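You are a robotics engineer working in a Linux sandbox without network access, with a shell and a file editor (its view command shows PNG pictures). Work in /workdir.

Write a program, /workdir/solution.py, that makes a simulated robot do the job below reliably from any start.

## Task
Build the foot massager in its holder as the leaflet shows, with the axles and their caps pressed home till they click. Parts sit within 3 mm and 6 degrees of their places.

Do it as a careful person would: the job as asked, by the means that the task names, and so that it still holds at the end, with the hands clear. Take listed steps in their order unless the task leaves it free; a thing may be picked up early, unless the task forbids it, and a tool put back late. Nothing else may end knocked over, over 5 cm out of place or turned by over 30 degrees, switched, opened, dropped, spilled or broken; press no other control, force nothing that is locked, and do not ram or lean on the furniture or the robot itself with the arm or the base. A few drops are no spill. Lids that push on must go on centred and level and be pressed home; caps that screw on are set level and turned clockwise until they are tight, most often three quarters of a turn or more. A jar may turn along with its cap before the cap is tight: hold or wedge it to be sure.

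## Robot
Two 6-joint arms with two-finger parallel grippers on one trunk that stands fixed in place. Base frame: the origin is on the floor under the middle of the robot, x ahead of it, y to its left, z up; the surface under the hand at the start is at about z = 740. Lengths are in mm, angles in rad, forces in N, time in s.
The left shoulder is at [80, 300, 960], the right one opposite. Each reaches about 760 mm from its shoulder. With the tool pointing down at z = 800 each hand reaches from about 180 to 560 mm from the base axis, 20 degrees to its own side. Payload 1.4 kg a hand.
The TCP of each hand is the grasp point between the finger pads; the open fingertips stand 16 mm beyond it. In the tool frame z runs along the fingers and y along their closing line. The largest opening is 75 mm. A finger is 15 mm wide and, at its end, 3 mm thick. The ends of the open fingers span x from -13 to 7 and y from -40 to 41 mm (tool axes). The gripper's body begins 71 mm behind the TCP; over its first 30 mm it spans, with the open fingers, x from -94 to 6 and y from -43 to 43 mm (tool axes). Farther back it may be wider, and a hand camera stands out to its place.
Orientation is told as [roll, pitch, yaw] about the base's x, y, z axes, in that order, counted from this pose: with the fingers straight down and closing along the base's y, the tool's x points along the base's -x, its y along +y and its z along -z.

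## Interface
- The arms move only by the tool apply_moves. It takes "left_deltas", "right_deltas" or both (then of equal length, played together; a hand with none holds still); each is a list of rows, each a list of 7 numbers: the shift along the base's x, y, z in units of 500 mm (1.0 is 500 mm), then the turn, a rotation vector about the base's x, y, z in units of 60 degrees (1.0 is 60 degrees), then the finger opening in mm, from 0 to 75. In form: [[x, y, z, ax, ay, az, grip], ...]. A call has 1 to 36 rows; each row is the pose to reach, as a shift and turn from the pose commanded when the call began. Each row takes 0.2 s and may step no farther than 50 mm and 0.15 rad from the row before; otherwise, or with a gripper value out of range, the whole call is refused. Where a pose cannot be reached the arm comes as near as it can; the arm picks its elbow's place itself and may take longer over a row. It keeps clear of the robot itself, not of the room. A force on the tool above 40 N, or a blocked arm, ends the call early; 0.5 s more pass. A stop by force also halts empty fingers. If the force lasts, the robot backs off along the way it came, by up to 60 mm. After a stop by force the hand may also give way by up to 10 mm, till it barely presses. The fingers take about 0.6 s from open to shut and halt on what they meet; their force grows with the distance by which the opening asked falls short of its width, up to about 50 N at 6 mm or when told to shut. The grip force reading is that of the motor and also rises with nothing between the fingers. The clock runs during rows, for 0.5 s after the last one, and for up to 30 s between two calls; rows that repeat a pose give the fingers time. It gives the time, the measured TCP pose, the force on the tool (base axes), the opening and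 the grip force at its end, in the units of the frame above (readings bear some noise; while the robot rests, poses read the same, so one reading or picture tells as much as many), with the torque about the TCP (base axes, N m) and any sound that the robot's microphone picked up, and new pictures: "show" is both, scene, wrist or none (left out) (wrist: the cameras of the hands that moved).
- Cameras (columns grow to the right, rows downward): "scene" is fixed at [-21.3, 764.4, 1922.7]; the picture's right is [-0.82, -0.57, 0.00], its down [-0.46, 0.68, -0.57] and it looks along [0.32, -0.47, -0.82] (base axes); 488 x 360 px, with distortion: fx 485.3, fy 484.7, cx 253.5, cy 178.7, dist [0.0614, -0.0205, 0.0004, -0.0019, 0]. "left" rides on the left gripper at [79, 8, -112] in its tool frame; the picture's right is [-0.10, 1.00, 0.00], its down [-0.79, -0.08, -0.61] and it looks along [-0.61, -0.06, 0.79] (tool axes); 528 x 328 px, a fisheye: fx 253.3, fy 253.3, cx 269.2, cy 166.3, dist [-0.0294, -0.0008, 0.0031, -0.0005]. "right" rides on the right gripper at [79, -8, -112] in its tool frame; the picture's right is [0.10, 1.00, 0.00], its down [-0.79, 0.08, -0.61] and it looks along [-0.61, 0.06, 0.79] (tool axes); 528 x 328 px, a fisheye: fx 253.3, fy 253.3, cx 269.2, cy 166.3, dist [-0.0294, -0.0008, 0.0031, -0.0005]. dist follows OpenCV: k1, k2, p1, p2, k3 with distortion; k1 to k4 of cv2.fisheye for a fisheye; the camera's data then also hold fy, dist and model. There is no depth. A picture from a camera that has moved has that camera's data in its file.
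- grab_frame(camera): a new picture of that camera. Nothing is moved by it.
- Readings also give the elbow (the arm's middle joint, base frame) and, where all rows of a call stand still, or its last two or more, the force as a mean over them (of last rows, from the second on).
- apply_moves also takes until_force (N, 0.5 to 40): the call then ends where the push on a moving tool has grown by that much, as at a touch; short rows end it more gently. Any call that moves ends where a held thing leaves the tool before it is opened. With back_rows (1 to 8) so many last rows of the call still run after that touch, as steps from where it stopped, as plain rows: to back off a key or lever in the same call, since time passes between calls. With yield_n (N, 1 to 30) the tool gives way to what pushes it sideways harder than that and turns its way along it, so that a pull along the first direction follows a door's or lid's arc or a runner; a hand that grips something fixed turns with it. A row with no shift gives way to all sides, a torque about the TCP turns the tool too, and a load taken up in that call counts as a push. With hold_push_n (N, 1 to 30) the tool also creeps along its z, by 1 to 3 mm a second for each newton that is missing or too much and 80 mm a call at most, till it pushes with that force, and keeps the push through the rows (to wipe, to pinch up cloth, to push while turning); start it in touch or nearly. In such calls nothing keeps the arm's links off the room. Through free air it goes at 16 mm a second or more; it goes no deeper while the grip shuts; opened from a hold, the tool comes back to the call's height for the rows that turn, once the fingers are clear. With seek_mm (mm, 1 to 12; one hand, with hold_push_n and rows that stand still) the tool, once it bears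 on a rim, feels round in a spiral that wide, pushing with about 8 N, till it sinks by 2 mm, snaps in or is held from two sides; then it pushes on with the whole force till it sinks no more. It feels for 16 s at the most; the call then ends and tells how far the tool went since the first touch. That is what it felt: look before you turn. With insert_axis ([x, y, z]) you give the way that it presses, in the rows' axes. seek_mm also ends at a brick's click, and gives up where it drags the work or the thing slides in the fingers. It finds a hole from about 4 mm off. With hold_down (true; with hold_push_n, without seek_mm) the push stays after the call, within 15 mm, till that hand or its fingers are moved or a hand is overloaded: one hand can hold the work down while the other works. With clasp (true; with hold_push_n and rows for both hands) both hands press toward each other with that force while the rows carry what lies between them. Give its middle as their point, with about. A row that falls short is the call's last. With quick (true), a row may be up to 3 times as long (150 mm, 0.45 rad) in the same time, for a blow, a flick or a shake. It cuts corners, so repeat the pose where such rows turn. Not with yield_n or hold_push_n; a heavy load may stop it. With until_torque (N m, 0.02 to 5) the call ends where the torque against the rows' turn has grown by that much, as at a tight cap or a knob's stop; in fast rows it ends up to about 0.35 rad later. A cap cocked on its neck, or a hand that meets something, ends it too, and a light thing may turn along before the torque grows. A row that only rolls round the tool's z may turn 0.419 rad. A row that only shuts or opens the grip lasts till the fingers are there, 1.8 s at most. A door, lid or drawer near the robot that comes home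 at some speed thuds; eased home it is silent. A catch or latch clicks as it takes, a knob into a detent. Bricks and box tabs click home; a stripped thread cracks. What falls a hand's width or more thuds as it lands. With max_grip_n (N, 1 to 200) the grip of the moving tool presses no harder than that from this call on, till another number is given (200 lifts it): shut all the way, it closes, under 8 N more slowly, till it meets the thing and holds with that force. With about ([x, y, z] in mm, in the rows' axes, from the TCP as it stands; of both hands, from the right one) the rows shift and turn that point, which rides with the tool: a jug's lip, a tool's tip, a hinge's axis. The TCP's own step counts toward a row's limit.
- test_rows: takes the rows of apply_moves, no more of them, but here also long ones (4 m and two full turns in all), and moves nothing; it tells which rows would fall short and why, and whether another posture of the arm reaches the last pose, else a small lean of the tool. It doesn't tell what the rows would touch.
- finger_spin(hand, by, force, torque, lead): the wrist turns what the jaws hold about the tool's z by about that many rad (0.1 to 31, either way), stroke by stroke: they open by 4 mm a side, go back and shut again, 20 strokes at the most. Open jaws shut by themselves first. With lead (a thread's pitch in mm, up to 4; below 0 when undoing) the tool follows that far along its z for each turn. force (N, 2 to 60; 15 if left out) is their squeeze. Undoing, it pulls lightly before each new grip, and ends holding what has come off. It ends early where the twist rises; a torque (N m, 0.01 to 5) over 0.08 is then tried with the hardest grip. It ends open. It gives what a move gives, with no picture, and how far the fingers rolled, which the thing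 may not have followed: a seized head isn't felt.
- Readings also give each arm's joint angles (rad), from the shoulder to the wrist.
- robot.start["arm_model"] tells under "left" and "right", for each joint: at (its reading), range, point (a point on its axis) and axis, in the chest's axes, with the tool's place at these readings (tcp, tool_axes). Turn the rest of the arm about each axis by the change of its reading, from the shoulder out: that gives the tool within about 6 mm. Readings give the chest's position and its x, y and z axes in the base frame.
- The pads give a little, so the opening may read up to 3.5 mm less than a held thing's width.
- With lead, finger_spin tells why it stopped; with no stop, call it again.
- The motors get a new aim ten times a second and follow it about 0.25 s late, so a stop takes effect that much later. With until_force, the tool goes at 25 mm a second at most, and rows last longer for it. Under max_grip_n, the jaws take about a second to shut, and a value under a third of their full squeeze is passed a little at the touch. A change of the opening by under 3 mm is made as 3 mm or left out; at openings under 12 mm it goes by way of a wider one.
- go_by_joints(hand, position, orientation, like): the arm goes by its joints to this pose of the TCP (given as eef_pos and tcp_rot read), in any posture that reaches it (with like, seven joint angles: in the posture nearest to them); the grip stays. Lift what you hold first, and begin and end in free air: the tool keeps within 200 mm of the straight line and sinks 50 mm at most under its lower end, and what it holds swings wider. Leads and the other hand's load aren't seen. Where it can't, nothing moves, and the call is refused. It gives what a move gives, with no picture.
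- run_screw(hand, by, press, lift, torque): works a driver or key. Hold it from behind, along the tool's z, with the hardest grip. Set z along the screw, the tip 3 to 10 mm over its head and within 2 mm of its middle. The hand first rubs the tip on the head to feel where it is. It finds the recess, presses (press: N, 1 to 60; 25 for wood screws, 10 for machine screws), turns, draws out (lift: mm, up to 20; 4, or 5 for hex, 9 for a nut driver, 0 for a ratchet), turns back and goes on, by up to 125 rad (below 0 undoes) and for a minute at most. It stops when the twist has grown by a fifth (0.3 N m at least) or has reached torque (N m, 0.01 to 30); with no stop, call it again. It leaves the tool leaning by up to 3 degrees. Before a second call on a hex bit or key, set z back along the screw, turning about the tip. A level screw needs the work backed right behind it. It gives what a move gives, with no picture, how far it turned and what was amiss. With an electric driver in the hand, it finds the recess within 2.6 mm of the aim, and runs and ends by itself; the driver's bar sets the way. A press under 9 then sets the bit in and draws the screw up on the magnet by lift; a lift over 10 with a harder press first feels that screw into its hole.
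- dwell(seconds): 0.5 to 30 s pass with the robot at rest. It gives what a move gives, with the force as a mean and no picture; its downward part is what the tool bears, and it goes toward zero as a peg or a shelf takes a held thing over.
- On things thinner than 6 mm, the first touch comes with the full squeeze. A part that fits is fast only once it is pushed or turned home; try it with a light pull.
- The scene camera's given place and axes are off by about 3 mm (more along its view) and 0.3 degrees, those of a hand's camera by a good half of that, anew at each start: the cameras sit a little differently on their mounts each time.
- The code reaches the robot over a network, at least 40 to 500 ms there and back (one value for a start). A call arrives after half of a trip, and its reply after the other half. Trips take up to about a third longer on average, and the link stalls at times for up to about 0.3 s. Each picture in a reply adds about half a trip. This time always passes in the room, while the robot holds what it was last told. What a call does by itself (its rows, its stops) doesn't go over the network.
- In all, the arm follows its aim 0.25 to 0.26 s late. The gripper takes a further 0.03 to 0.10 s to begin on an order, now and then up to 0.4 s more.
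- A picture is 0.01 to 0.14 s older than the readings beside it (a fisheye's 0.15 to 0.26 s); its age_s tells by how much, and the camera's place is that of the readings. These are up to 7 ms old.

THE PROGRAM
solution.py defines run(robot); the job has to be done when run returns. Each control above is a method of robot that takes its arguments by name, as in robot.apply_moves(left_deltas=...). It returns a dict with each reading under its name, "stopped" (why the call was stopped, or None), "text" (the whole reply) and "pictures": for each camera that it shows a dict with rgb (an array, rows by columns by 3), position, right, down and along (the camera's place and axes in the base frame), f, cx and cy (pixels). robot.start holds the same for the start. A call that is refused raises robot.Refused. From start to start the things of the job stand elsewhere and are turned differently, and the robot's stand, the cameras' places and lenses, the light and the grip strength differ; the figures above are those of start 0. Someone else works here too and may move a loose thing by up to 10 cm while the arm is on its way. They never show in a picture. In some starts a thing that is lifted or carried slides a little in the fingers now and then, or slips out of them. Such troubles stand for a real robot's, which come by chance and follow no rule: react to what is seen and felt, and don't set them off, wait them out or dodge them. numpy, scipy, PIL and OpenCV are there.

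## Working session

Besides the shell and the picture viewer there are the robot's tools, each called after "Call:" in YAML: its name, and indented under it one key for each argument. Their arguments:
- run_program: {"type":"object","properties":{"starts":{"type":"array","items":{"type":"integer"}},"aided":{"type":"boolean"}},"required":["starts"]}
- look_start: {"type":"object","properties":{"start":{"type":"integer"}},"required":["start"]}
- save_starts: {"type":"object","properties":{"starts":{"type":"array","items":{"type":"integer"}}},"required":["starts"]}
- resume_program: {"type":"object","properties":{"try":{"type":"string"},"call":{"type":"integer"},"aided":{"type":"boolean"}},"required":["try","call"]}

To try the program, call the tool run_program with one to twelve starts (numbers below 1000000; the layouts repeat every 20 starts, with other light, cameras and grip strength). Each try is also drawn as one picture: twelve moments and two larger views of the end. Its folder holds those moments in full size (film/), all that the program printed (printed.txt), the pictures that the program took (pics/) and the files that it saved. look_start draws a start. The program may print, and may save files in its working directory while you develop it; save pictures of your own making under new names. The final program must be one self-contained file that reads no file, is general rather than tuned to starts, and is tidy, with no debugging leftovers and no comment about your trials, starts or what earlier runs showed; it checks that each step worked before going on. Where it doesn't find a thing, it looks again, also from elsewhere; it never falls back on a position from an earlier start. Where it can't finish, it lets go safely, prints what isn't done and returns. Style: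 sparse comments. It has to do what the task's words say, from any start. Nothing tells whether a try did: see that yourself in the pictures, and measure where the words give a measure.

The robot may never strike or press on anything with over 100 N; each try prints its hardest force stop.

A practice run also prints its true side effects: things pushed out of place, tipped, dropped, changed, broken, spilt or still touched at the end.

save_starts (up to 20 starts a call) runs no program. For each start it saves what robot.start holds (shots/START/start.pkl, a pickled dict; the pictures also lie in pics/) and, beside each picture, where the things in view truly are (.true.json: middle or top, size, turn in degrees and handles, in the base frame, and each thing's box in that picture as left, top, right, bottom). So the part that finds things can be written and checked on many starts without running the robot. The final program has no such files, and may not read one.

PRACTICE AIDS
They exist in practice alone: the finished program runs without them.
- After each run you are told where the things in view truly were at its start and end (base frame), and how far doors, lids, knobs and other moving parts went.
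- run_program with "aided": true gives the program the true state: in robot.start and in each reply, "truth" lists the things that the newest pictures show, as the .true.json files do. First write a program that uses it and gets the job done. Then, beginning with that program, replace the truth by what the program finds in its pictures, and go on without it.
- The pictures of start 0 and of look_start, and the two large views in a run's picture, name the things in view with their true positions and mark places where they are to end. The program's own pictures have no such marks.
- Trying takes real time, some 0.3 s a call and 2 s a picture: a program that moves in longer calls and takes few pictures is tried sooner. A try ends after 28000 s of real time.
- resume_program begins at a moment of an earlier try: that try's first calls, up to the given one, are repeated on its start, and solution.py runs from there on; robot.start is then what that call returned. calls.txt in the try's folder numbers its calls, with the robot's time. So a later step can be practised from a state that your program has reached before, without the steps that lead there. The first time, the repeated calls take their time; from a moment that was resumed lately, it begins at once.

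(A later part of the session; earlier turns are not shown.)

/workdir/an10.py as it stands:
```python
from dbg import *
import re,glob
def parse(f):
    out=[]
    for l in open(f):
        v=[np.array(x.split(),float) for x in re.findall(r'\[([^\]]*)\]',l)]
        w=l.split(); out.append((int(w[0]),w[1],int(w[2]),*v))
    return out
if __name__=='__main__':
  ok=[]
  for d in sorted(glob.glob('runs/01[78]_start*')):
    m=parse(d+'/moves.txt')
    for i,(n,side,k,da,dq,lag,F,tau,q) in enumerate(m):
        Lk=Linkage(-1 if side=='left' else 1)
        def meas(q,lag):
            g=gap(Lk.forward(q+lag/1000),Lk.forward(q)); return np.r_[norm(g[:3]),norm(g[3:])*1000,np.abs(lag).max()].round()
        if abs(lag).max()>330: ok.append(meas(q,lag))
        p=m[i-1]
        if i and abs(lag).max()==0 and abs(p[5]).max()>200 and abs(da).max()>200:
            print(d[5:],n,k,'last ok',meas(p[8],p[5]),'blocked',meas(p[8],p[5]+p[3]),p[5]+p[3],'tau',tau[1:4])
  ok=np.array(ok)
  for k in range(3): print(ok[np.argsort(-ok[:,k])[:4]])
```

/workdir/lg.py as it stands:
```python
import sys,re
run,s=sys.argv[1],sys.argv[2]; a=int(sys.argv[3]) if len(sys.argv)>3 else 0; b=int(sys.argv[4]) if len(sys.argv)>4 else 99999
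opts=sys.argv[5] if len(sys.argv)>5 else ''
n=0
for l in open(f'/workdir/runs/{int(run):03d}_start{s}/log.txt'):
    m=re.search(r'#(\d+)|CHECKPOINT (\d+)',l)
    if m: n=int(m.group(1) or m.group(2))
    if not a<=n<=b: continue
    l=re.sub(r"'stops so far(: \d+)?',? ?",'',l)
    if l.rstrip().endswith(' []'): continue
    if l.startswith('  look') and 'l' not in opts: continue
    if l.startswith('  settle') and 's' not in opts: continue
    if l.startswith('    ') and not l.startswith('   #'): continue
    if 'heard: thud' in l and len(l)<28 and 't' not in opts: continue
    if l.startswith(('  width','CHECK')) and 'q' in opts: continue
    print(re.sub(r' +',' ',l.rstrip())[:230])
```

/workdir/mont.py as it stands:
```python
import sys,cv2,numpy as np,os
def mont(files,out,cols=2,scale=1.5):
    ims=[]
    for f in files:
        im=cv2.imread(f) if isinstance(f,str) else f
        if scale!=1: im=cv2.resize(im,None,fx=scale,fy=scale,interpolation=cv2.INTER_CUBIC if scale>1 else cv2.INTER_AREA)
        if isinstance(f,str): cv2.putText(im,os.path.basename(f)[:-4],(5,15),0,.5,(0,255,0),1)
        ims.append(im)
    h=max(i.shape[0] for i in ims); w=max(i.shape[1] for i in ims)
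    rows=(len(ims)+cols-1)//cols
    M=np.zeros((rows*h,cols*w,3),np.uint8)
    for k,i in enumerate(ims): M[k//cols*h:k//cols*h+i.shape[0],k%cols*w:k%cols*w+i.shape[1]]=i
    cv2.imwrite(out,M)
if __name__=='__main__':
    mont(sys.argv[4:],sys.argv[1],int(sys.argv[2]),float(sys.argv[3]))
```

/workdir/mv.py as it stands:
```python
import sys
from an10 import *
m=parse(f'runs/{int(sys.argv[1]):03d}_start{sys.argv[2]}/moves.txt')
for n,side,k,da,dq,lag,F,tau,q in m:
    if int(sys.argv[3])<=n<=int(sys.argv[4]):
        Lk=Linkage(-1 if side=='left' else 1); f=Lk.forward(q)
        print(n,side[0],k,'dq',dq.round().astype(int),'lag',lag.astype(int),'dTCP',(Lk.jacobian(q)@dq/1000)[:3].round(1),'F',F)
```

```bash
cd /workdir && python3 mont.py /tmp/a.jpg 2 0.62 runs/028_start36/o596_left.jpg runs/028_start34/o649_right.jpg runs/028_start36/o603_right.jpg runs/028_start36/o605_right.jpg; python3 mv.py 28 36 594 630 | cut -c1-170;  python3 lg.py 28 36 594 630 ls | cut -c1-170; python3 mv.py 28 34 647 660 | cut -c1-170
```

```text
595 l 12 dq [ 184  785 -323 -113 -660 -874] lag [  6  21 -19 -28 -21 -15] dTCP [-150.3  -83.7 -257.1] F [-2.6  5.   0.1]
597 l 4 dq [ -3  61  32 -77   2  10] lag [0 0 0 0 0 0] dTCP [ -1.7   7.4 -31.8] F [-1.2  2.   5.1]
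599 l 7 dq [ -4 -84 -25 111  -2  -1] lag [ -7 -40 -18  31  -1  -1] dTCP [ 0.9  2.4 37.7] F [ 0.5  0.3 -2.8]
601 l 29 dq [-1570  -771   -59  1226   337   436] lag [ -1 -18   7  29  19  20] dTCP [-513.4  265.   188.8] F [4.1 1.4 2.3]
602 r 14 dq [  867   487   515 -1307   279   497] lag [15  3 24 11 43 39] dTCP [ -94.9  316.7 -206.2] F [ 0.8 -0.4  2.2]
604 r 3 dq [  -3   95   34 -122    2  -47] lag [16 13 24 -8 27 18] dTCP [ -4.4  -5.5 -34.6] F [-3.5 -0.6 10.2]
606 r 5 dq [ -9  -2   0  -9 -24 -35] lag [  9 -12  16   9  12  29] dTCP [ 2.2 -0.4  1.2] F [-2.   1.   1.3]
607 r 5 dq [ -3  -2   7 -15   0  -2] lag [ 11 -10   9  15  12  22] dTCP [ 1.  -1.   0.2] F [-2.6 -0.1  2.4]
608 r 5 dq [-2  0  0  0 -4 -5] lag [ 9 -6  0 20 12 21] dTCP [ 0.  -0.4 -0.1] F [-2.8  0.1  2.8]
609 r 5 dq [-5  0 -2  0  0 -5] lag [13 -6  2 20 11 24] dTCP [ 1.1 -1.8  0.2] F [-2.6  0.   1. ]
610 r 5 dq [-4  0  0  2  2  0] lag [14 -5  0 18  9 20] dTCP [ 0.3 -1.9 -0.1] F [-2.3  0.2  0.2]
611 r 5 dq [-2  0  0  1  0  0] lag [14 -5  0 18  9 20] dTCP [ 0.2 -0.8  0. ] F [-2.8 -1.3  0.6]
612 r 5 dq [-1  2 -1  0  0 -2] lag [14 -6  1 18  9 22] dTCP [ 0.3 -0.6 -0.4] F [-1.8 -1.2  1. ]
613 r 5 dq [-2  0  0  0 -2 -3] lag [15 -5  0 18 11 23] dTCP [ 0.2 -0.7  0. ] F [-2.2 -0.7  1.1]
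614 r 5 dq [-2  0  0  0  2  0] lag [15 -5  0 17  8 20] dTCP [ 0.4 -0.9  0.1] F [-1.5 -0.9  0.2]
615 r 5 dq [-2  0  0  0 -2  0] lag [15 -5  0 17 10 20] dTCP [ 0.2 -0.4 -0. ] F [-1.5 -0.6  1.1]
616 r 5 dq [-1  0 -2  0  0 -4] lag [16 -5  1 17 10 24] dTCP [ 0.7 -0.5  0.2] F [-2.4  0.3  1.2]
617 r 5 dq [-2  0  0  0  0 -5] lag [16 -4  0 17  9 25] dTCP [ 0.3 -1.  -0. ] F [-4.1 -0.7  1.2]
618 r 5 dq [-2  0  0  0 -1 -2] lag [15 -4  0 16  9 22] dTCP [ 0.3 -0.5  0.1] F [-2.3 -0.4  0.3]
619 r 5 dq [ 0  0 -1  3  0  0] lag [14 -4  1 13  8 20] dTCP [-0.1 -0.2 -0.1] F [-3.3 -1.5  1.1]
620 r 1 dq [ 0  0  0  0  1 -2] lag [13 -4  2 13  8 22] dTCP [0.3 0.1 0.3] F [-3.9 -1.5  1.5]
621 r 1 dq [ 0  0 -2  0  0  0] lag [14 -4  3 13  8 22] dTCP [0.5 0.1 0.3] F [-4.  -1.   0.4]
622 r 4 dq [-26 -84 -38 110  -8 -22] lag [ 11 -47  -8  47   6  20] dTCP [ 6.8 -8.5 33.5] F [ 0.4  0.7 -2.5]
623 r 6 dq [-24 -70 -66 138  -7 -19] lag [  9 -54  -3  37   5  16] dTCP [ 4.7 -8.9 34.6] F [-0.8  0.4 -3.2]
624 r 4 dq [ 6 -1  3  3  2  1] lag [ 24 -54  29  34  21  36] dTCP [-2.3  1.3 -1. ] F [ 4.6  0.7 -1.6]
625 r 3 dq [ 3 -1  1 -1  0  0] lag [ 22 -53  28  35  21  36] dTCP [-0.4  0.9  0.2] F [ 4.   0.6 -1.4]
627 r 12 dq [ -143    55   104   -93  -688 -1139] lag [ 10 -10  57 -49   4  16] dTCP [ -4.2  22.9 -10.1] F [-0.8  0.9  2.6]
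629 r 3 dq [   5  102   26 -119    3   30] lag [ 21   0  62 -72  45  42] dTCP [ -5.5   1.5 -34.7] F [-1.5 -1.7  7. ]
 look #594 scene moved [-0. -0. -0.] 0.00deg sup 39000000888000000000000 0.3s
PLAN #594 the cap at 201 mm over hole 3 left [ 252. -182. 740.] [-0.07 -0.64 -0.77]
 look #596 left moved [-0.9 -0.9 0.1] 0.27deg sup 9998 0.2s
 #597 ['stopped in row 5 (left hand): the force on the tool passed its limit at 40 N (the readings are from after the stop); the commanded pose is now the measured one']
SAY Trying again: the left arm was stopped (stopped in row 5 (left hand): the force on the tool passed its limit at 40 N (the readings are from after the stop); the comma
CHECKPOINT 599 clock 1192.7 wall 1404 cpu 115
 look #600 scene moved [-0. 0. 0.] 0.00deg sup 09000000888000000000000 0.3s
PLAN #600 the cap at 201 mm over hole 3 right [ 436. -167. 740.] [ 0.49 -0.09 -0.87]
 look #603 right moved [1. 0.5 1.5] 0.43deg sup 7900070099000020300039 0.4s
 look #605 right moved [-0.4 1.7 0.8] 0.15deg sup 890002009900000020074 0.3s
 settle #619 13 14 calls [-4.4 -0.1 1.2 0.3 0.3 0.6] -> [-10.9 11.1 0.9 0.4 0.4 -1.1]
SAY Trying again: the cap is not between the fingers.
CHECKPOINT 625 clock 1245.9 wall 1443 cpu 117
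 look #626 scene moved [ 0. -0. 0.] 0.00deg sup 68000000288000000000010 0.4s
 MAP #626 +cap[ 429. -176.] -cap[ 436. -167.]
PLAN #626 the cap at 201 mm over hole 3 right [ 429. -176. 740.] [ 0.29 0.5 -0.82]
 look #628 right moved [0.3 2.2 0.9] 0.55deg sup 78000000900000000000209 0.5s
 look #630 right moved [ 1. -0.5 0. ] 0.17deg sup 79000000800000000000207 0.4s
648 r 17 dq [ -240   -47  1137 -1206   137   198] lag [ -3  17  13 -43  22  18] dTCP [-137.9 -179.6 -146.5] F [0.2 0.1 1.9]
650 r 3 dq [  -6  111   11 -105  -15  -19] lag [0 0 0 0 0 0] dTCP [ -4.2  -2.3 -30. ] F [-2.1 -2.   6. ]
651 l 6 dq [  -8    8 -158  155    0   -1] lag [ -4  13 -22  27  -1  -1] dTCP [-1.3  3.1 37.8] F [-2.1  0.1 -2.1]
653 r 6 dq [   0 -141  -20  164   -1    0] lag [  0 -32 -17  32   1  -1] dTCP [-2.9 -1.2 37.9] F [-1.   1.  -3.5]
655 r 2 dq [ 13  30  -1 -64  19  16] lag [  4  19   3 -29  12  10] dTCP [ 6.3  5.6 -4.4] F [-0.3 -2.3  2.4]
657 r 3 dq [ -11  116   22 -111  -25  -26] lag [ -4  35   6 -52 -10 -20] dTCP [ -8.3  -5.1 -33.2] F [-2.5 -0.8  8. ]
659 r 5 dq [ 0 -1  0  0 -2  2] lag [  0   7   0 -20   6  -2] dTCP [-0.2  0.3  0.5] F [-4.8 -3.6  6.9]
660 r 5 dq [0 0 0 0 0 0] lag [  0   6   0 -20   5   0] dTCP [0.1 0.1 0.1] F [-4.9 -1.9  5.6]
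```

View /tmp/a.jpg

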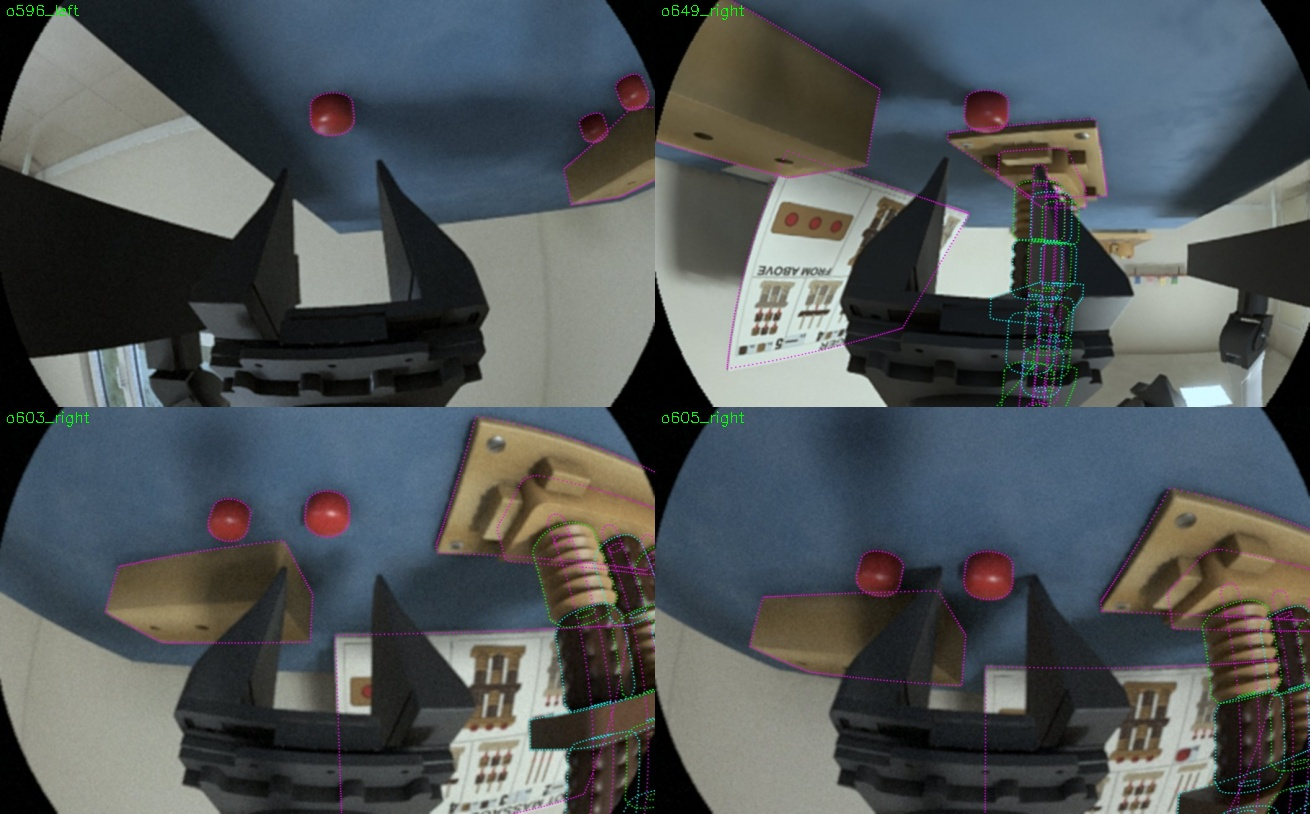

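```bash
cd /workdir; ls; wc -l src/*; cat src/60_*.py
```

```text
an1.py
an10.py
an11.py
an12.py
an13.py
an14.py
an15.py
an16.py
an2.py
an3.py
an4.py
an5.py
an6.py
an6b.py
an7.py
an8.py
an9.py
build.py
cam.py
crop.py
dbg.py
dev.py
diag.py
diag2.py
dry.py
dry2.py
ed.py
exp1.py
exp2.py
exp3.py
exp4.py
exp5.py
exp6.py
exp7.py
exp8.py
exp9.py
fit0.py
hand0.py
kin.py
lg.py
lib.py
maps.py
mont.py
mv.py
off.py
pics
probe_base.py
rect.py
runs
shots
snaps.py
solution.py
src
src_025
src_026
src_027
start0
t1.py
t10.py
t11.py
t12.py
t2.py
t3.py
t4.py
t5.py
t6.py
t7.py
t8.py
t9.py
tr.py
u.py
v
   114 src/10_geometry.py
   105 src/20_shapes.py
   136 src/30_camera.py
    91 src/40_kinematics.py
   428 src/50_map.py
   140 src/60_arm.py
   252 src/70_rig.py
   255 src/80_plan.py
   557 src/90_job.py
  2078 total
FRICTION = np.array([0.0065, 0.013, 0.0095, 0.016, 0.015, 0.019])
WOBBLE = np.array([0.9, 0.9, 0.9, 0.003, 0.003, 0.003])
STICTION = np.array([1.1, 1.3, 1.5, 1.3, 1.9, 1.1])
SELF_SPAN = np.array([1, 1, 1, 150, 150, 150])
SHOULDER, UPPER_BALLS = np.eye(6)[1], 5


def camera_frame(picture):
    axes = np.array([picture["right"], picture["down"], picture["along"]], float).T
    return pose(picture["position"], Rotation.from_matrix(axes).as_matrix())


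class Arm(Linkage):
    """One arm: its readings, where its hand truly is, and rows that lead each joint by its friction."""

    def __init__(self, side, start):
        super().__init__(-1 if side == "left" else 1)
        self.side, self.index, self.load, self.grip = side, None, None, 75.0
        self.play, self.wobble, self.aim, self.adrift = np.zeros(6), np.zeros(6), None, False
        self.stiction = np.tile(STICTION, (2, 1))
        self.read(start)
        self.camera = inverse(self.reading) @ camera_frame(start["pictures"][side])

    def read(self, reply):
        side = self.side
        rot = Rotation.from_euler("xyz", reply[side + "_tcp_rot"]).as_matrix()
        self.width, self.force = reply[side + "_gripper_width"], np.array(reply[side + "_force"], float)
        self.reckon(pose(reply[side + "_eef_pos"], rot @ DOWN), np.delete(reply[side + "_joint angles"], 2))

    def reckon(self, reading, q):
        weight = np.array([6, 6, 6, 2000, 2000, 2000])
        slope = np.vstack([self.jacobian(q) * weight[:, None], 3000 * np.eye(6)])
        self.q = q + np.linalg.lstsq(slope, np.r_[gap(reading, self.forward(q)) * weight, np.zeros(6)], None)[0]
        self.reading, self.aim = reading, self.q.copy() if self.aim is None else self.aim
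        self.play = np.clip((self.aim - self.q) / self.drag(self.q), -1, 1)
        self.nudge(np.zeros(len(self.faults) + 6))

    def drag(self, q):
        """How far each moving joint trails its aim."""
        return FRICTION + 0.12 * np.abs(self.weight(q)) / JOINT_STIFFNESS

    def nudge(self, step):
        self.faults, self.wobble = self.faults + step[:-6], self.wobble + step[-6:]
        self.frame = bump(self.truly(self.q, self.play), self.wobble)
        self.angles = self.q + self.faults[21:] * self.play
        self.rates = None

    def slope(self, size):
        if self.rates is None:
            tries = self.truly(self.q, self.play, self.faults + np.diag(FAULT_SPREAD) * 0.01)
            self.rates = np.c_[gap(tries, self.truly(self.q, self.play)).T / (FAULT_SPREAD * 0.01), np.eye(6)]
        rows = np.zeros((6, size))
        rows[:, self.index] = self.rates
        return rows

    def hulls(self, from_hand):
        """What of the arm may hide things in a picture."""
        hulls = [carry(self.frame, hull) for hull in hand_hulls(self.width)]
        if not from_hand:
            cube = grid(*[(-32, 32)] * 3)
            joints = [*self.chain(self.q)[1][1:5], carry(self.frame, [-44, 0, -100])]
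            hulls += [np.vstack([a + cube, b + cube]) for a, b in zip(joints, joints[1:])]
            hulls.append(carry(self.frame, grid((0, 102), (-20, 20), (-137, -107))))
        return hulls

    def balls(self, q, opening, load=None):
        """Centres and radii of spheres that cover the upper arm, the forearm, the hand and its load."""
        hand = hand_balls(opening, self.sign)
        if load is not None:
            hand = np.vstack([hand, load])
        joints = self.chain(q)[1]
        links = [joints[..., k, :] + share * (joints[..., k + 1, :] - joints[..., k, :])
                 for k, count in ((1, UPPER_BALLS), (2, 6), (3, 2)) for share in np.arange(count) / count]
        centres = np.concatenate([np.stack(links + [joints[..., 4, :]], -2), carry(self.truly(q), hand[:, :3])], -2)
        return centres, np.r_[np.full(len(links) + 1, 52), hand[:, 3]]

    def might(self, q):
        """For each posture, the hardest push whose aim is free and near enough not to count as a blocked arm."""
        forces = np.arange(12, 43, 2)
        aims = self.pushing(q, forces[:, None, None]).reshape(-1, 6)
        strain = gap(self.forward(aims), np.tile(self.forward(q), (len(forces), 1, 1)))
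        centres, radii = self.balls(aims, 30)
        some = ((radii > 10) | (np.arange(len(radii)) % 6 == 0)) & (np.arange(len(radii)) >= UPPER_BALLS)
        room = np.min([(block_distance(carry(inverse(frame), centres[:, some]), block) - radii[some]).min(1)
                       for frame, block in FIXTURES], 0)
        good = (norm(strain[:, :3]) < 205) & (norm(strain[:, 3:]) < 0.68) & (room > 14) & (self.leeway(aims) > 0.03)
        return 10 + 2 * np.cumprod(good.reshape(len(forces), -1), 0).sum(0)

    def holds(self, kind):
        return -6 < self.width - 2 * kind.block[1] < 3

    def load_balls(self):
        return gripped(self.load.kind, self.load.local) if self.load else None

    def line(self, goal):
        """Postures along the straight way to the true pose goal."""
        step = gap(goal, self.frame)
        shares = np.linspace(0, 1, int(norm(step * SELF_SPAN) / 5) + 2)[1:, None]
        return self.posture(bump(self.frame, shares * step - self.wobble))

    def aims(self, postures):
        """What to ask of the joints to pass through the postures; a joint that turns back first crosses its play."""
        aims, last, play = [self.aim], self.angles, self.play
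        busy = np.abs(postures - last).max(0) > 0.15 * FRICTION
        for q, lead in zip(postures, self.drag(postures) - self.faults[21:]):
            play = np.where(busy & (np.abs(q - last) > 1e-4), np.sign(q - last), play * busy)
            aims += [last + lead * play, q + lead * play]
            last = q
        return np.array(aims)

    def spaced(self, aims, pace):
        """One aim for each row, at most pace mm apart."""
        frames = self.forward(aims)
        steps = gap(frames[1:], frames[:-1])
        way = np.r_[0, np.cumsum(np.maximum(norm(steps[:, :3]) / pace, norm(steps[:, 3:]) / 0.12) + 1e-9)]
        marks = np.linspace(0, way[-1], int(way[-1]) + 2)[1:]
        return np.stack([np.interp(marks, way, joint) for joint in aims.T], 1)

    def rows(self, aims):
        steps = gap(self.forward(aims), self.forward(self.aim)) / np.repeat([500, np.pi / 3], 3)
        return np.c_[steps, np.full(len(steps), self.grip)].tolist()

    def pulse(self, step):
        """Aims that jolt the joints over their friction by this small step and leave them without strain."""
        way = np.sign(step)
        jolt = way * self.stiction[(way > 0) * 1, range(6)] * self.drag(self.q) + step * [1, 1.6, 1.6, 1.6, 2.2, 2]
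        jolt /= max(1, *norm((self.jacobian(self.q) @ jolt).reshape(2, 3)) / [40, 0.11])
        slow = np.where(np.arange(6) == 0, jolt, step)
        return self.q + np.array([0 * step, jolt, slow, slow, step])

    def learn(self, step, went):
        short = (np.abs(step) - went * np.sign(step) + 0.002 * (went * np.sign(step) < 0.001)) * (step != 0)
        which = (step > 0) * 1, range(6)
        self.stiction[which] += np.clip(0.7 * short / self.drag(self.q), -0.25, 0.25)
        self.stiction = np.clip(self.stiction, 0.6 * STICTION, 1.5 * STICTION)


def gripped(kind, local):
    balls = kind_balls(kind)
    return np.c_[carry(local, balls[:, :3]), balls[:, 3]]
```

```bash
cd /workdir; cat src/70_*.py
```

```text
JERK = np.array([0.001, 0.002, 0.002, 0.002, 0.0015, 0.002])
ASTRAY = np.r_[0.1 * FAULT_SPREAD, np.repeat([3, 0.012], 3)]


class Rig:
    """The robot with its map: looking, and moving clear of what is known."""

    def __init__(self, robot):
        self.robot, self.map, self.sounds = robot, Map(), ""
        self.arms = self.map.arms = [Arm(side, robot.start) for side in ("left", "right")]
        for arm in self.arms:
            self.map.add(arm, np.r_[FAULT_SPREAD, WOBBLE])
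        self.scene = self.map.add(Thing(None, camera_frame(robot.start["pictures"]["scene"])), np.repeat([4, 0.006], 3))
        self.holder, self.draw = None, np.random.default_rng(0)

    def other(self, arm):
        return self.arms[arm is self.arms[0]]

    def view(self, mount):
        if mount is self.scene:
            return View(self.robot.grab_frame(camera="scene")["pictures"]["scene"], mount, np.eye(4))
        picture = self.robot.grab_frame(camera=mount.side)["pictures"][mount.side]
        crept = camera_frame(picture) @ inverse(mount.camera)
        if norm(gap(crept, mount.reading) * np.repeat([1, 300], 3)) > 2:
            mount.reckon(crept, mount.q)
        return View(picture, mount, mount.camera)

    def measure(self, *mounts):
        views = [self.view(mount) for mount in mounts]
        self.map.fit(views, astray=[(arm, ASTRAY) for arm in self.arms if arm in mounts])
        return views

    def look(self, mount):
        """Takes a picture and brings the map up to date: what it gainsays goes, and what is new is added."""
        view, = self.measure(mount)
        if mount is not self.scene and not self.trusts(view):
            return
        for thing in [thing for thing in self.map.things if not thing.parent and thing is not self.holder]:
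            thing.strikes = 0 if thing.support > 0.5 else thing.strikes + (thing.shown > 20 and thing.support < 0.3)
            if (thing.gainsaid or thing.strikes > 2) and thing.kind is not LEAFLET:
                toppled = thing.fallen or self.map.lost and thing.seen > 2 and thing.kind is not STAND
                (self.map.lose if toppled else self.map.remove)(thing)
        self.map.detect(view)
        if self.map.of("holder") and not self.map.of("leaflet"):
            self.map.find_leaflet(view, self.map.of("holder")[0])

    def trusts(self, view):
        votes = [1 if thing.support > 0.5 and thing.clash < 0.1 else -1 if thing.gainsaid else 0
                 for thing in view.things if thing.parent not in self.arms]
        return sum(votes) >= 0 and np.trace(self.map.vagueness(view.mount)[1][3:, 3:]) < 0.015 ** 2

    def order(self, arm, aim, control, **arguments):
        try:
            reply = getattr(self.robot, control)(**arguments)
        except self.robot.Refused as why:
            raise Trouble(f"a move was refused ({why})") from why
        short = reply["stopped"] or ("out of reach" if "out of reach" in reply["text"] else None)
        before, arm.aim = arm.reading, aim
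        for each in self.arms:
            each.read(reply)
        share = 0.97 * np.exp(-norm(gap(arm.reading, before) * SELF_SPAN) / 150)
        arm.wobble *= share
        arm.nudge(np.zeros(len(arm.index)))
        self.map.fade(arm.index[-6:], share)
        self.map.loosen(arm, np.r_[0 * FAULT_SPREAD, WOBBLE * np.sqrt(1 - share ** 2)])
        self.sounds += str(reply.get("heard", ""))
        if short:
            arm.aim, arm.adrift = arm.q.copy(), True
            raise Trouble(f"the {arm.side} arm was stopped ({short})")

    def send(self, arm, aims, rest=1):
        if arm.adrift:
            self.anchor(arm)
        rows = arm.rows(aims)
        self.order(arm, aims[-1], "apply_moves", **{arm.side + "_deltas": rows + rows[-1:] * rest})

    def anchor(self, arm):
        """After a stop the commanded pose is not known; a move on the spot sets it anew."""
        frame = arm.forward(arm.q)
        with contextlib.suppress(Trouble):
            self.order(arm, arm.q.copy(), "go_by_joints", hand=arm.side, position=frame[:3, 3].tolist(),
                       orientation=Rotation.from_matrix(frame[:3, :3] @ DOWN).as_euler("xyz").tolist(),
                       like=np.insert(arm.q, 2, 0).tolist())
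        arm.adrift = False

    def ease(self, arm):
        self.send(arm, arm.spaced(np.array([arm.aim, arm.q]), 15))

    def drive(self, arm, postures, pace=30):
        aims = arm.spaced(arm.aims(postures), pace)
        for part in np.array_split(aims, (len(aims) + 32) // 33):
            self.send(arm, part)
            lag = arm.aim - arm.q
            if np.any(np.abs(lag) > 2 * arm.drag(arm.q) + 0.025) and norm(arm.jacobian(arm.q) @ lag * SELF_SPAN) > 17:
                self.ease(arm)
                raise Trouble(f"the {arm.side} arm was held back")

    def glide(self, arm, goal, pace=15):
        """Moves the hand straight to the goal, or as far as it reaches."""
        postures = arm.line(goal)
        postures = postures[np.cumprod(arm.leeway(postures) > min(arm.leeway(arm.angles) - 0.005, 0.03)) > 0]
        if len(postures):
            self.drive(arm, postures, pace)

    def settle(self, arm, goal, point, slack, along=None):
        """Edges the hand on, with the fewest joints, until its point (tool frame) is within slack of the goal's.

        What lies along the given step counts only as height. Tells how many moves it took.
        """
        sets = grid(*[(0, 1)] * 6)[1:]
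        count = np.eye(6) if along is None else np.eye(6) - np.outer(along / along[2] - np.eye(6)[2], np.eye(6)[2])
        for moves in range(14):
            measure = count @ lever(arm.frame[:3, :3] @ point) / slack[:, None]
            miss = measure @ gap(goal, arm.frame)
            if norm(miss) < 1 + 0.07 * moves:
                break
            slope = measure @ arm.jacobian(arm.q)
            steps = sets * (np.linalg.pinv(slope * sets[:, None]) @ miss)
            cost = norm(steps @ slope.T - miss) ** 2 + sets @ (norm(slope.T) * JERK) ** 2
            step = steps[cost.argmin()]
            step, before = step * min(1, 0.02 / np.abs(step).max()), arm.q
            self.send(arm, arm.pulse(step), rest=0)
            arm.learn(step, arm.q - before)
        return moves

    def grip(self, arm, opening):
        arm.grip = float(opening)
        try:
            self.send(arm, arm.aim[None])
        except Trouble:
            self.send(arm, arm.aim[None])

    def clearance(self, arm, q, opening, load=None, skip=(), extra=(), alone=False, floor=TABLE):
        """For each posture, the least distance of the arm and its load from anything else."""
        centres, radii = arm.balls(q, int(opening), load)
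        low = (radii < 5) | (np.arange(len(radii)) >= len(radii) - (0 if load is None else len(load)))
        least = (centres[..., 2] - radii + 12 * low).min(1) - floor
        blocks = [(thing.frame, thing.kind.block) for thing in self.map.things
                  if thing not in skip and thing.parent not in (self.arms if alone else [arm])]
        for frame, block in [*blocks, *extra, *FIXTURES]:
            back = inverse(frame)
            rough = block_distance(carry(back, centres[:, UPPER_BALLS::12]), block).min(1)
            near = rough < least.clip(max=60) + 150
            if near.any():
                room = block_distance(carry(back, centres[near, UPPER_BALLS:]), block) - radii[UPPER_BALLS:]
                least[near] = np.minimum(least[near], room.min(1))
        if not alone:
            other = self.other(arm)
            theirs, sizes = other.balls(other.angles, int(other.width))
            big = sizes > 8.5
            theirs, sizes = np.vstack([theirs[big], other.frame[:3, 3]]), np.r_[sizes[big], 25 + other.width / 2]
            big = radii > 4
            near = np.flatnonzero(cdist(centres[:, :UPPER_BALLS + 14].reshape(-1, 3), theirs[::4]).reshape(len(q), -1).min(1) < 290)
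            for k in near:
                least[k] = min(least[k], (cdist(centres[k, big], theirs) - sizes - radii[big, None]).min() - 42)
        return least

    def route(self, arm, goal):
        """Postures that lead to the goal, by way of at most three others, with room to spare."""
        start, load = arm.angles, arm.load_balls()
        ends = self.clearance(arm, np.array([start, goal]), arm.width, load, floor=TABLE + 30)

        def eased(q, rise, back):
            frame = arm.forward(q)
            inward = unit((arm.base - frame[:3, 3]) * [1, 1, 0])
            return arm.backward(shifted(frame, rise * UP + back * inward))

        options = [[]]
        for _ in range(150):
            top, back = self.draw.uniform(830, 1130), self.draw.uniform(0, 1, 2) ** 2 * 260
            vias = [eased(q, max(top - arm.forward(q)[2, 3], 0), b) for q, b in zip((start, goal), back)]
            perch = self.perch(arm, np.degrees(self.draw.normal((start[0] + goal[0]) / 2, 0.3)), np.degrees(goal[5] / 2))
            options += [vias, [vias[0]], [vias[1]], [(vias[0] + vias[1]) / 2], [vias[0], perch, vias[1]]]
        options = [np.array([start, *vias, goal]) for vias in options]
        options = [corners for corners in options if len(corners) == 2 or arm.leeway(corners[1:-1]).min() > 0.06]
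        spans = [norm(np.diff(corners, axis=0) * [450, 450, 350, 220, 180, 130]) for corners in options]
        best, best_room = None, -1e9
        order = np.argsort([span.sum() + 40 * len(span) for span in spans])
        for k in order[np.unique(np.r_[0, np.linspace(0, len(order) - 1, 90)].astype(int))]:
            way = np.r_[0, np.cumsum(spans[k] + 1e-6)]
            marks = np.union1d(np.linspace(0, way[-1], int(way[-1] / 22) + 2), way)
            postures = np.stack([np.interp(marks, way, joint) for joint in options[k].T], 1)
            wanted = np.minimum(np.minimum(ends[0] + 0.12 * marks, ends[1] + 0.12 * (way[-1] - marks)) - 1.5, 28)
            room = (self.clearance(arm, postures, arm.width, load, floor=TABLE + 30) - wanted).min()
            if room > best_room:
                best, best_room = postures[1:], room
            if room > 0:
                break
        if best_room < -8:
            raise Blocked(f"the {arm.side} arm has no free way")
        return best

    def travel(self, arm, goal):
        """Moves the arm to a posture; the other one makes way if it has to."""
        try:
            postures = self.route(arm, goal)
        except Blocked:
            self.park(self.other(arm))
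            postures = self.route(arm, goal)
        self.drive(arm, postures)

    def park(self, arm, waist=-25):
        if np.abs(arm.angles - self.perch(arm, waist)).max() < 0.05:
            return
        try:
            self.drive(arm, self.route(arm, self.perch(arm, waist)))
        except Blocked:
            for each in (self.other(arm), arm):
                self.drive(each, self.route(each, self.perch(each, waist if each is arm else -25)))

    def asides(self, arm):
        """Two perches, well apart, that hide the least of the table from the scene camera."""
        waists = np.arange(-80, 21, 10)
        spots = grid(np.arange(220, 641, 35), np.arange(-560, 561, 40), (TABLE + 20,))
        centres, radii = arm.balls(np.array([self.perch(arm, waist) for waist in waists]), 75)
        misses = norm(np.cross(centres[:, radii > 10, None] - self.scene.place, unit(spots - self.scene.place)))
        hidden = (misses < radii[radii > 10, None] + 10).any(1) @ np.exp(-(spots[:, 1] / 450) ** 2) + np.abs(waists + 25) / 50
        best = waists[hidden.argmin()]
        return best, waists[(hidden + 1e3 * (np.abs(waists - best) < 45)).argmin()]

    def perch(self, arm, waist, roll=0.0):
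        """A high posture near the shoulder, turned toward the middle by waist."""
        q = arm.backward(pose(arm.base + [270, 0, 85], tool(0, 14)))
        return q + np.radians([waist, 0, 0, 0, 0, roll])

    @staticmethod
    def apart(arm, q, avoid):
        centres, radii = arm.balls(q, int(arm.width))
        return all((cdist(centres, theirs) - sizes - radii[:, None]).min() > 75 for theirs, sizes in avoid)

    def observe(self, arm, targets, worth, avoid=()):
        """Takes the camera to the free place of most worth that shows all the targets, if there is one."""
        q = self.draw.uniform([-1.2, -0.6, 0.7, 0, 0.9, -1.85], [1.5, 1.3, 2.8, 1.45, 2.25, 1.85], (40000, 6))
        q[:, 3] = np.pi - q[:, 1] - q[:, 2] - q[:, 3]
        q = np.vstack([arm.angles, q[arm.leeway(q) > 0.1]])
        cameras = arm.truly(q) @ arm.camera
        eyes = cameras[:, None, :3, 3]
        rays = unit((targets - eyes) @ cameras[:, :3, :3])
        shows = (rays[..., 2] > 0.64) & (rays[..., 1] > -0.5) & ((rays[..., 1] < -0.06) | (np.abs(rays[..., 0]) > 0.6))
        merit = worth(eyes[:, 0]) + 0.7 * (np.arange(len(q)) == 0)
        order = np.flatnonzero((shows & ~shelved(eyes, targets - eyes)).all(1))
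        order = order[np.argsort(-merit[order])][:600]
        free = (k for k in order if self.apart(arm, q[k], avoid) and self.clearance(arm, q[k:k + 1], arm.width)[0] > 25)
        for k in itertools.islice(free, 4):
            try:
                if k:
                    self.drive(arm, self.route(arm, q[k]))
                    self.ease(arm)
                return True
            except Blocked:
                pass
        return False
```

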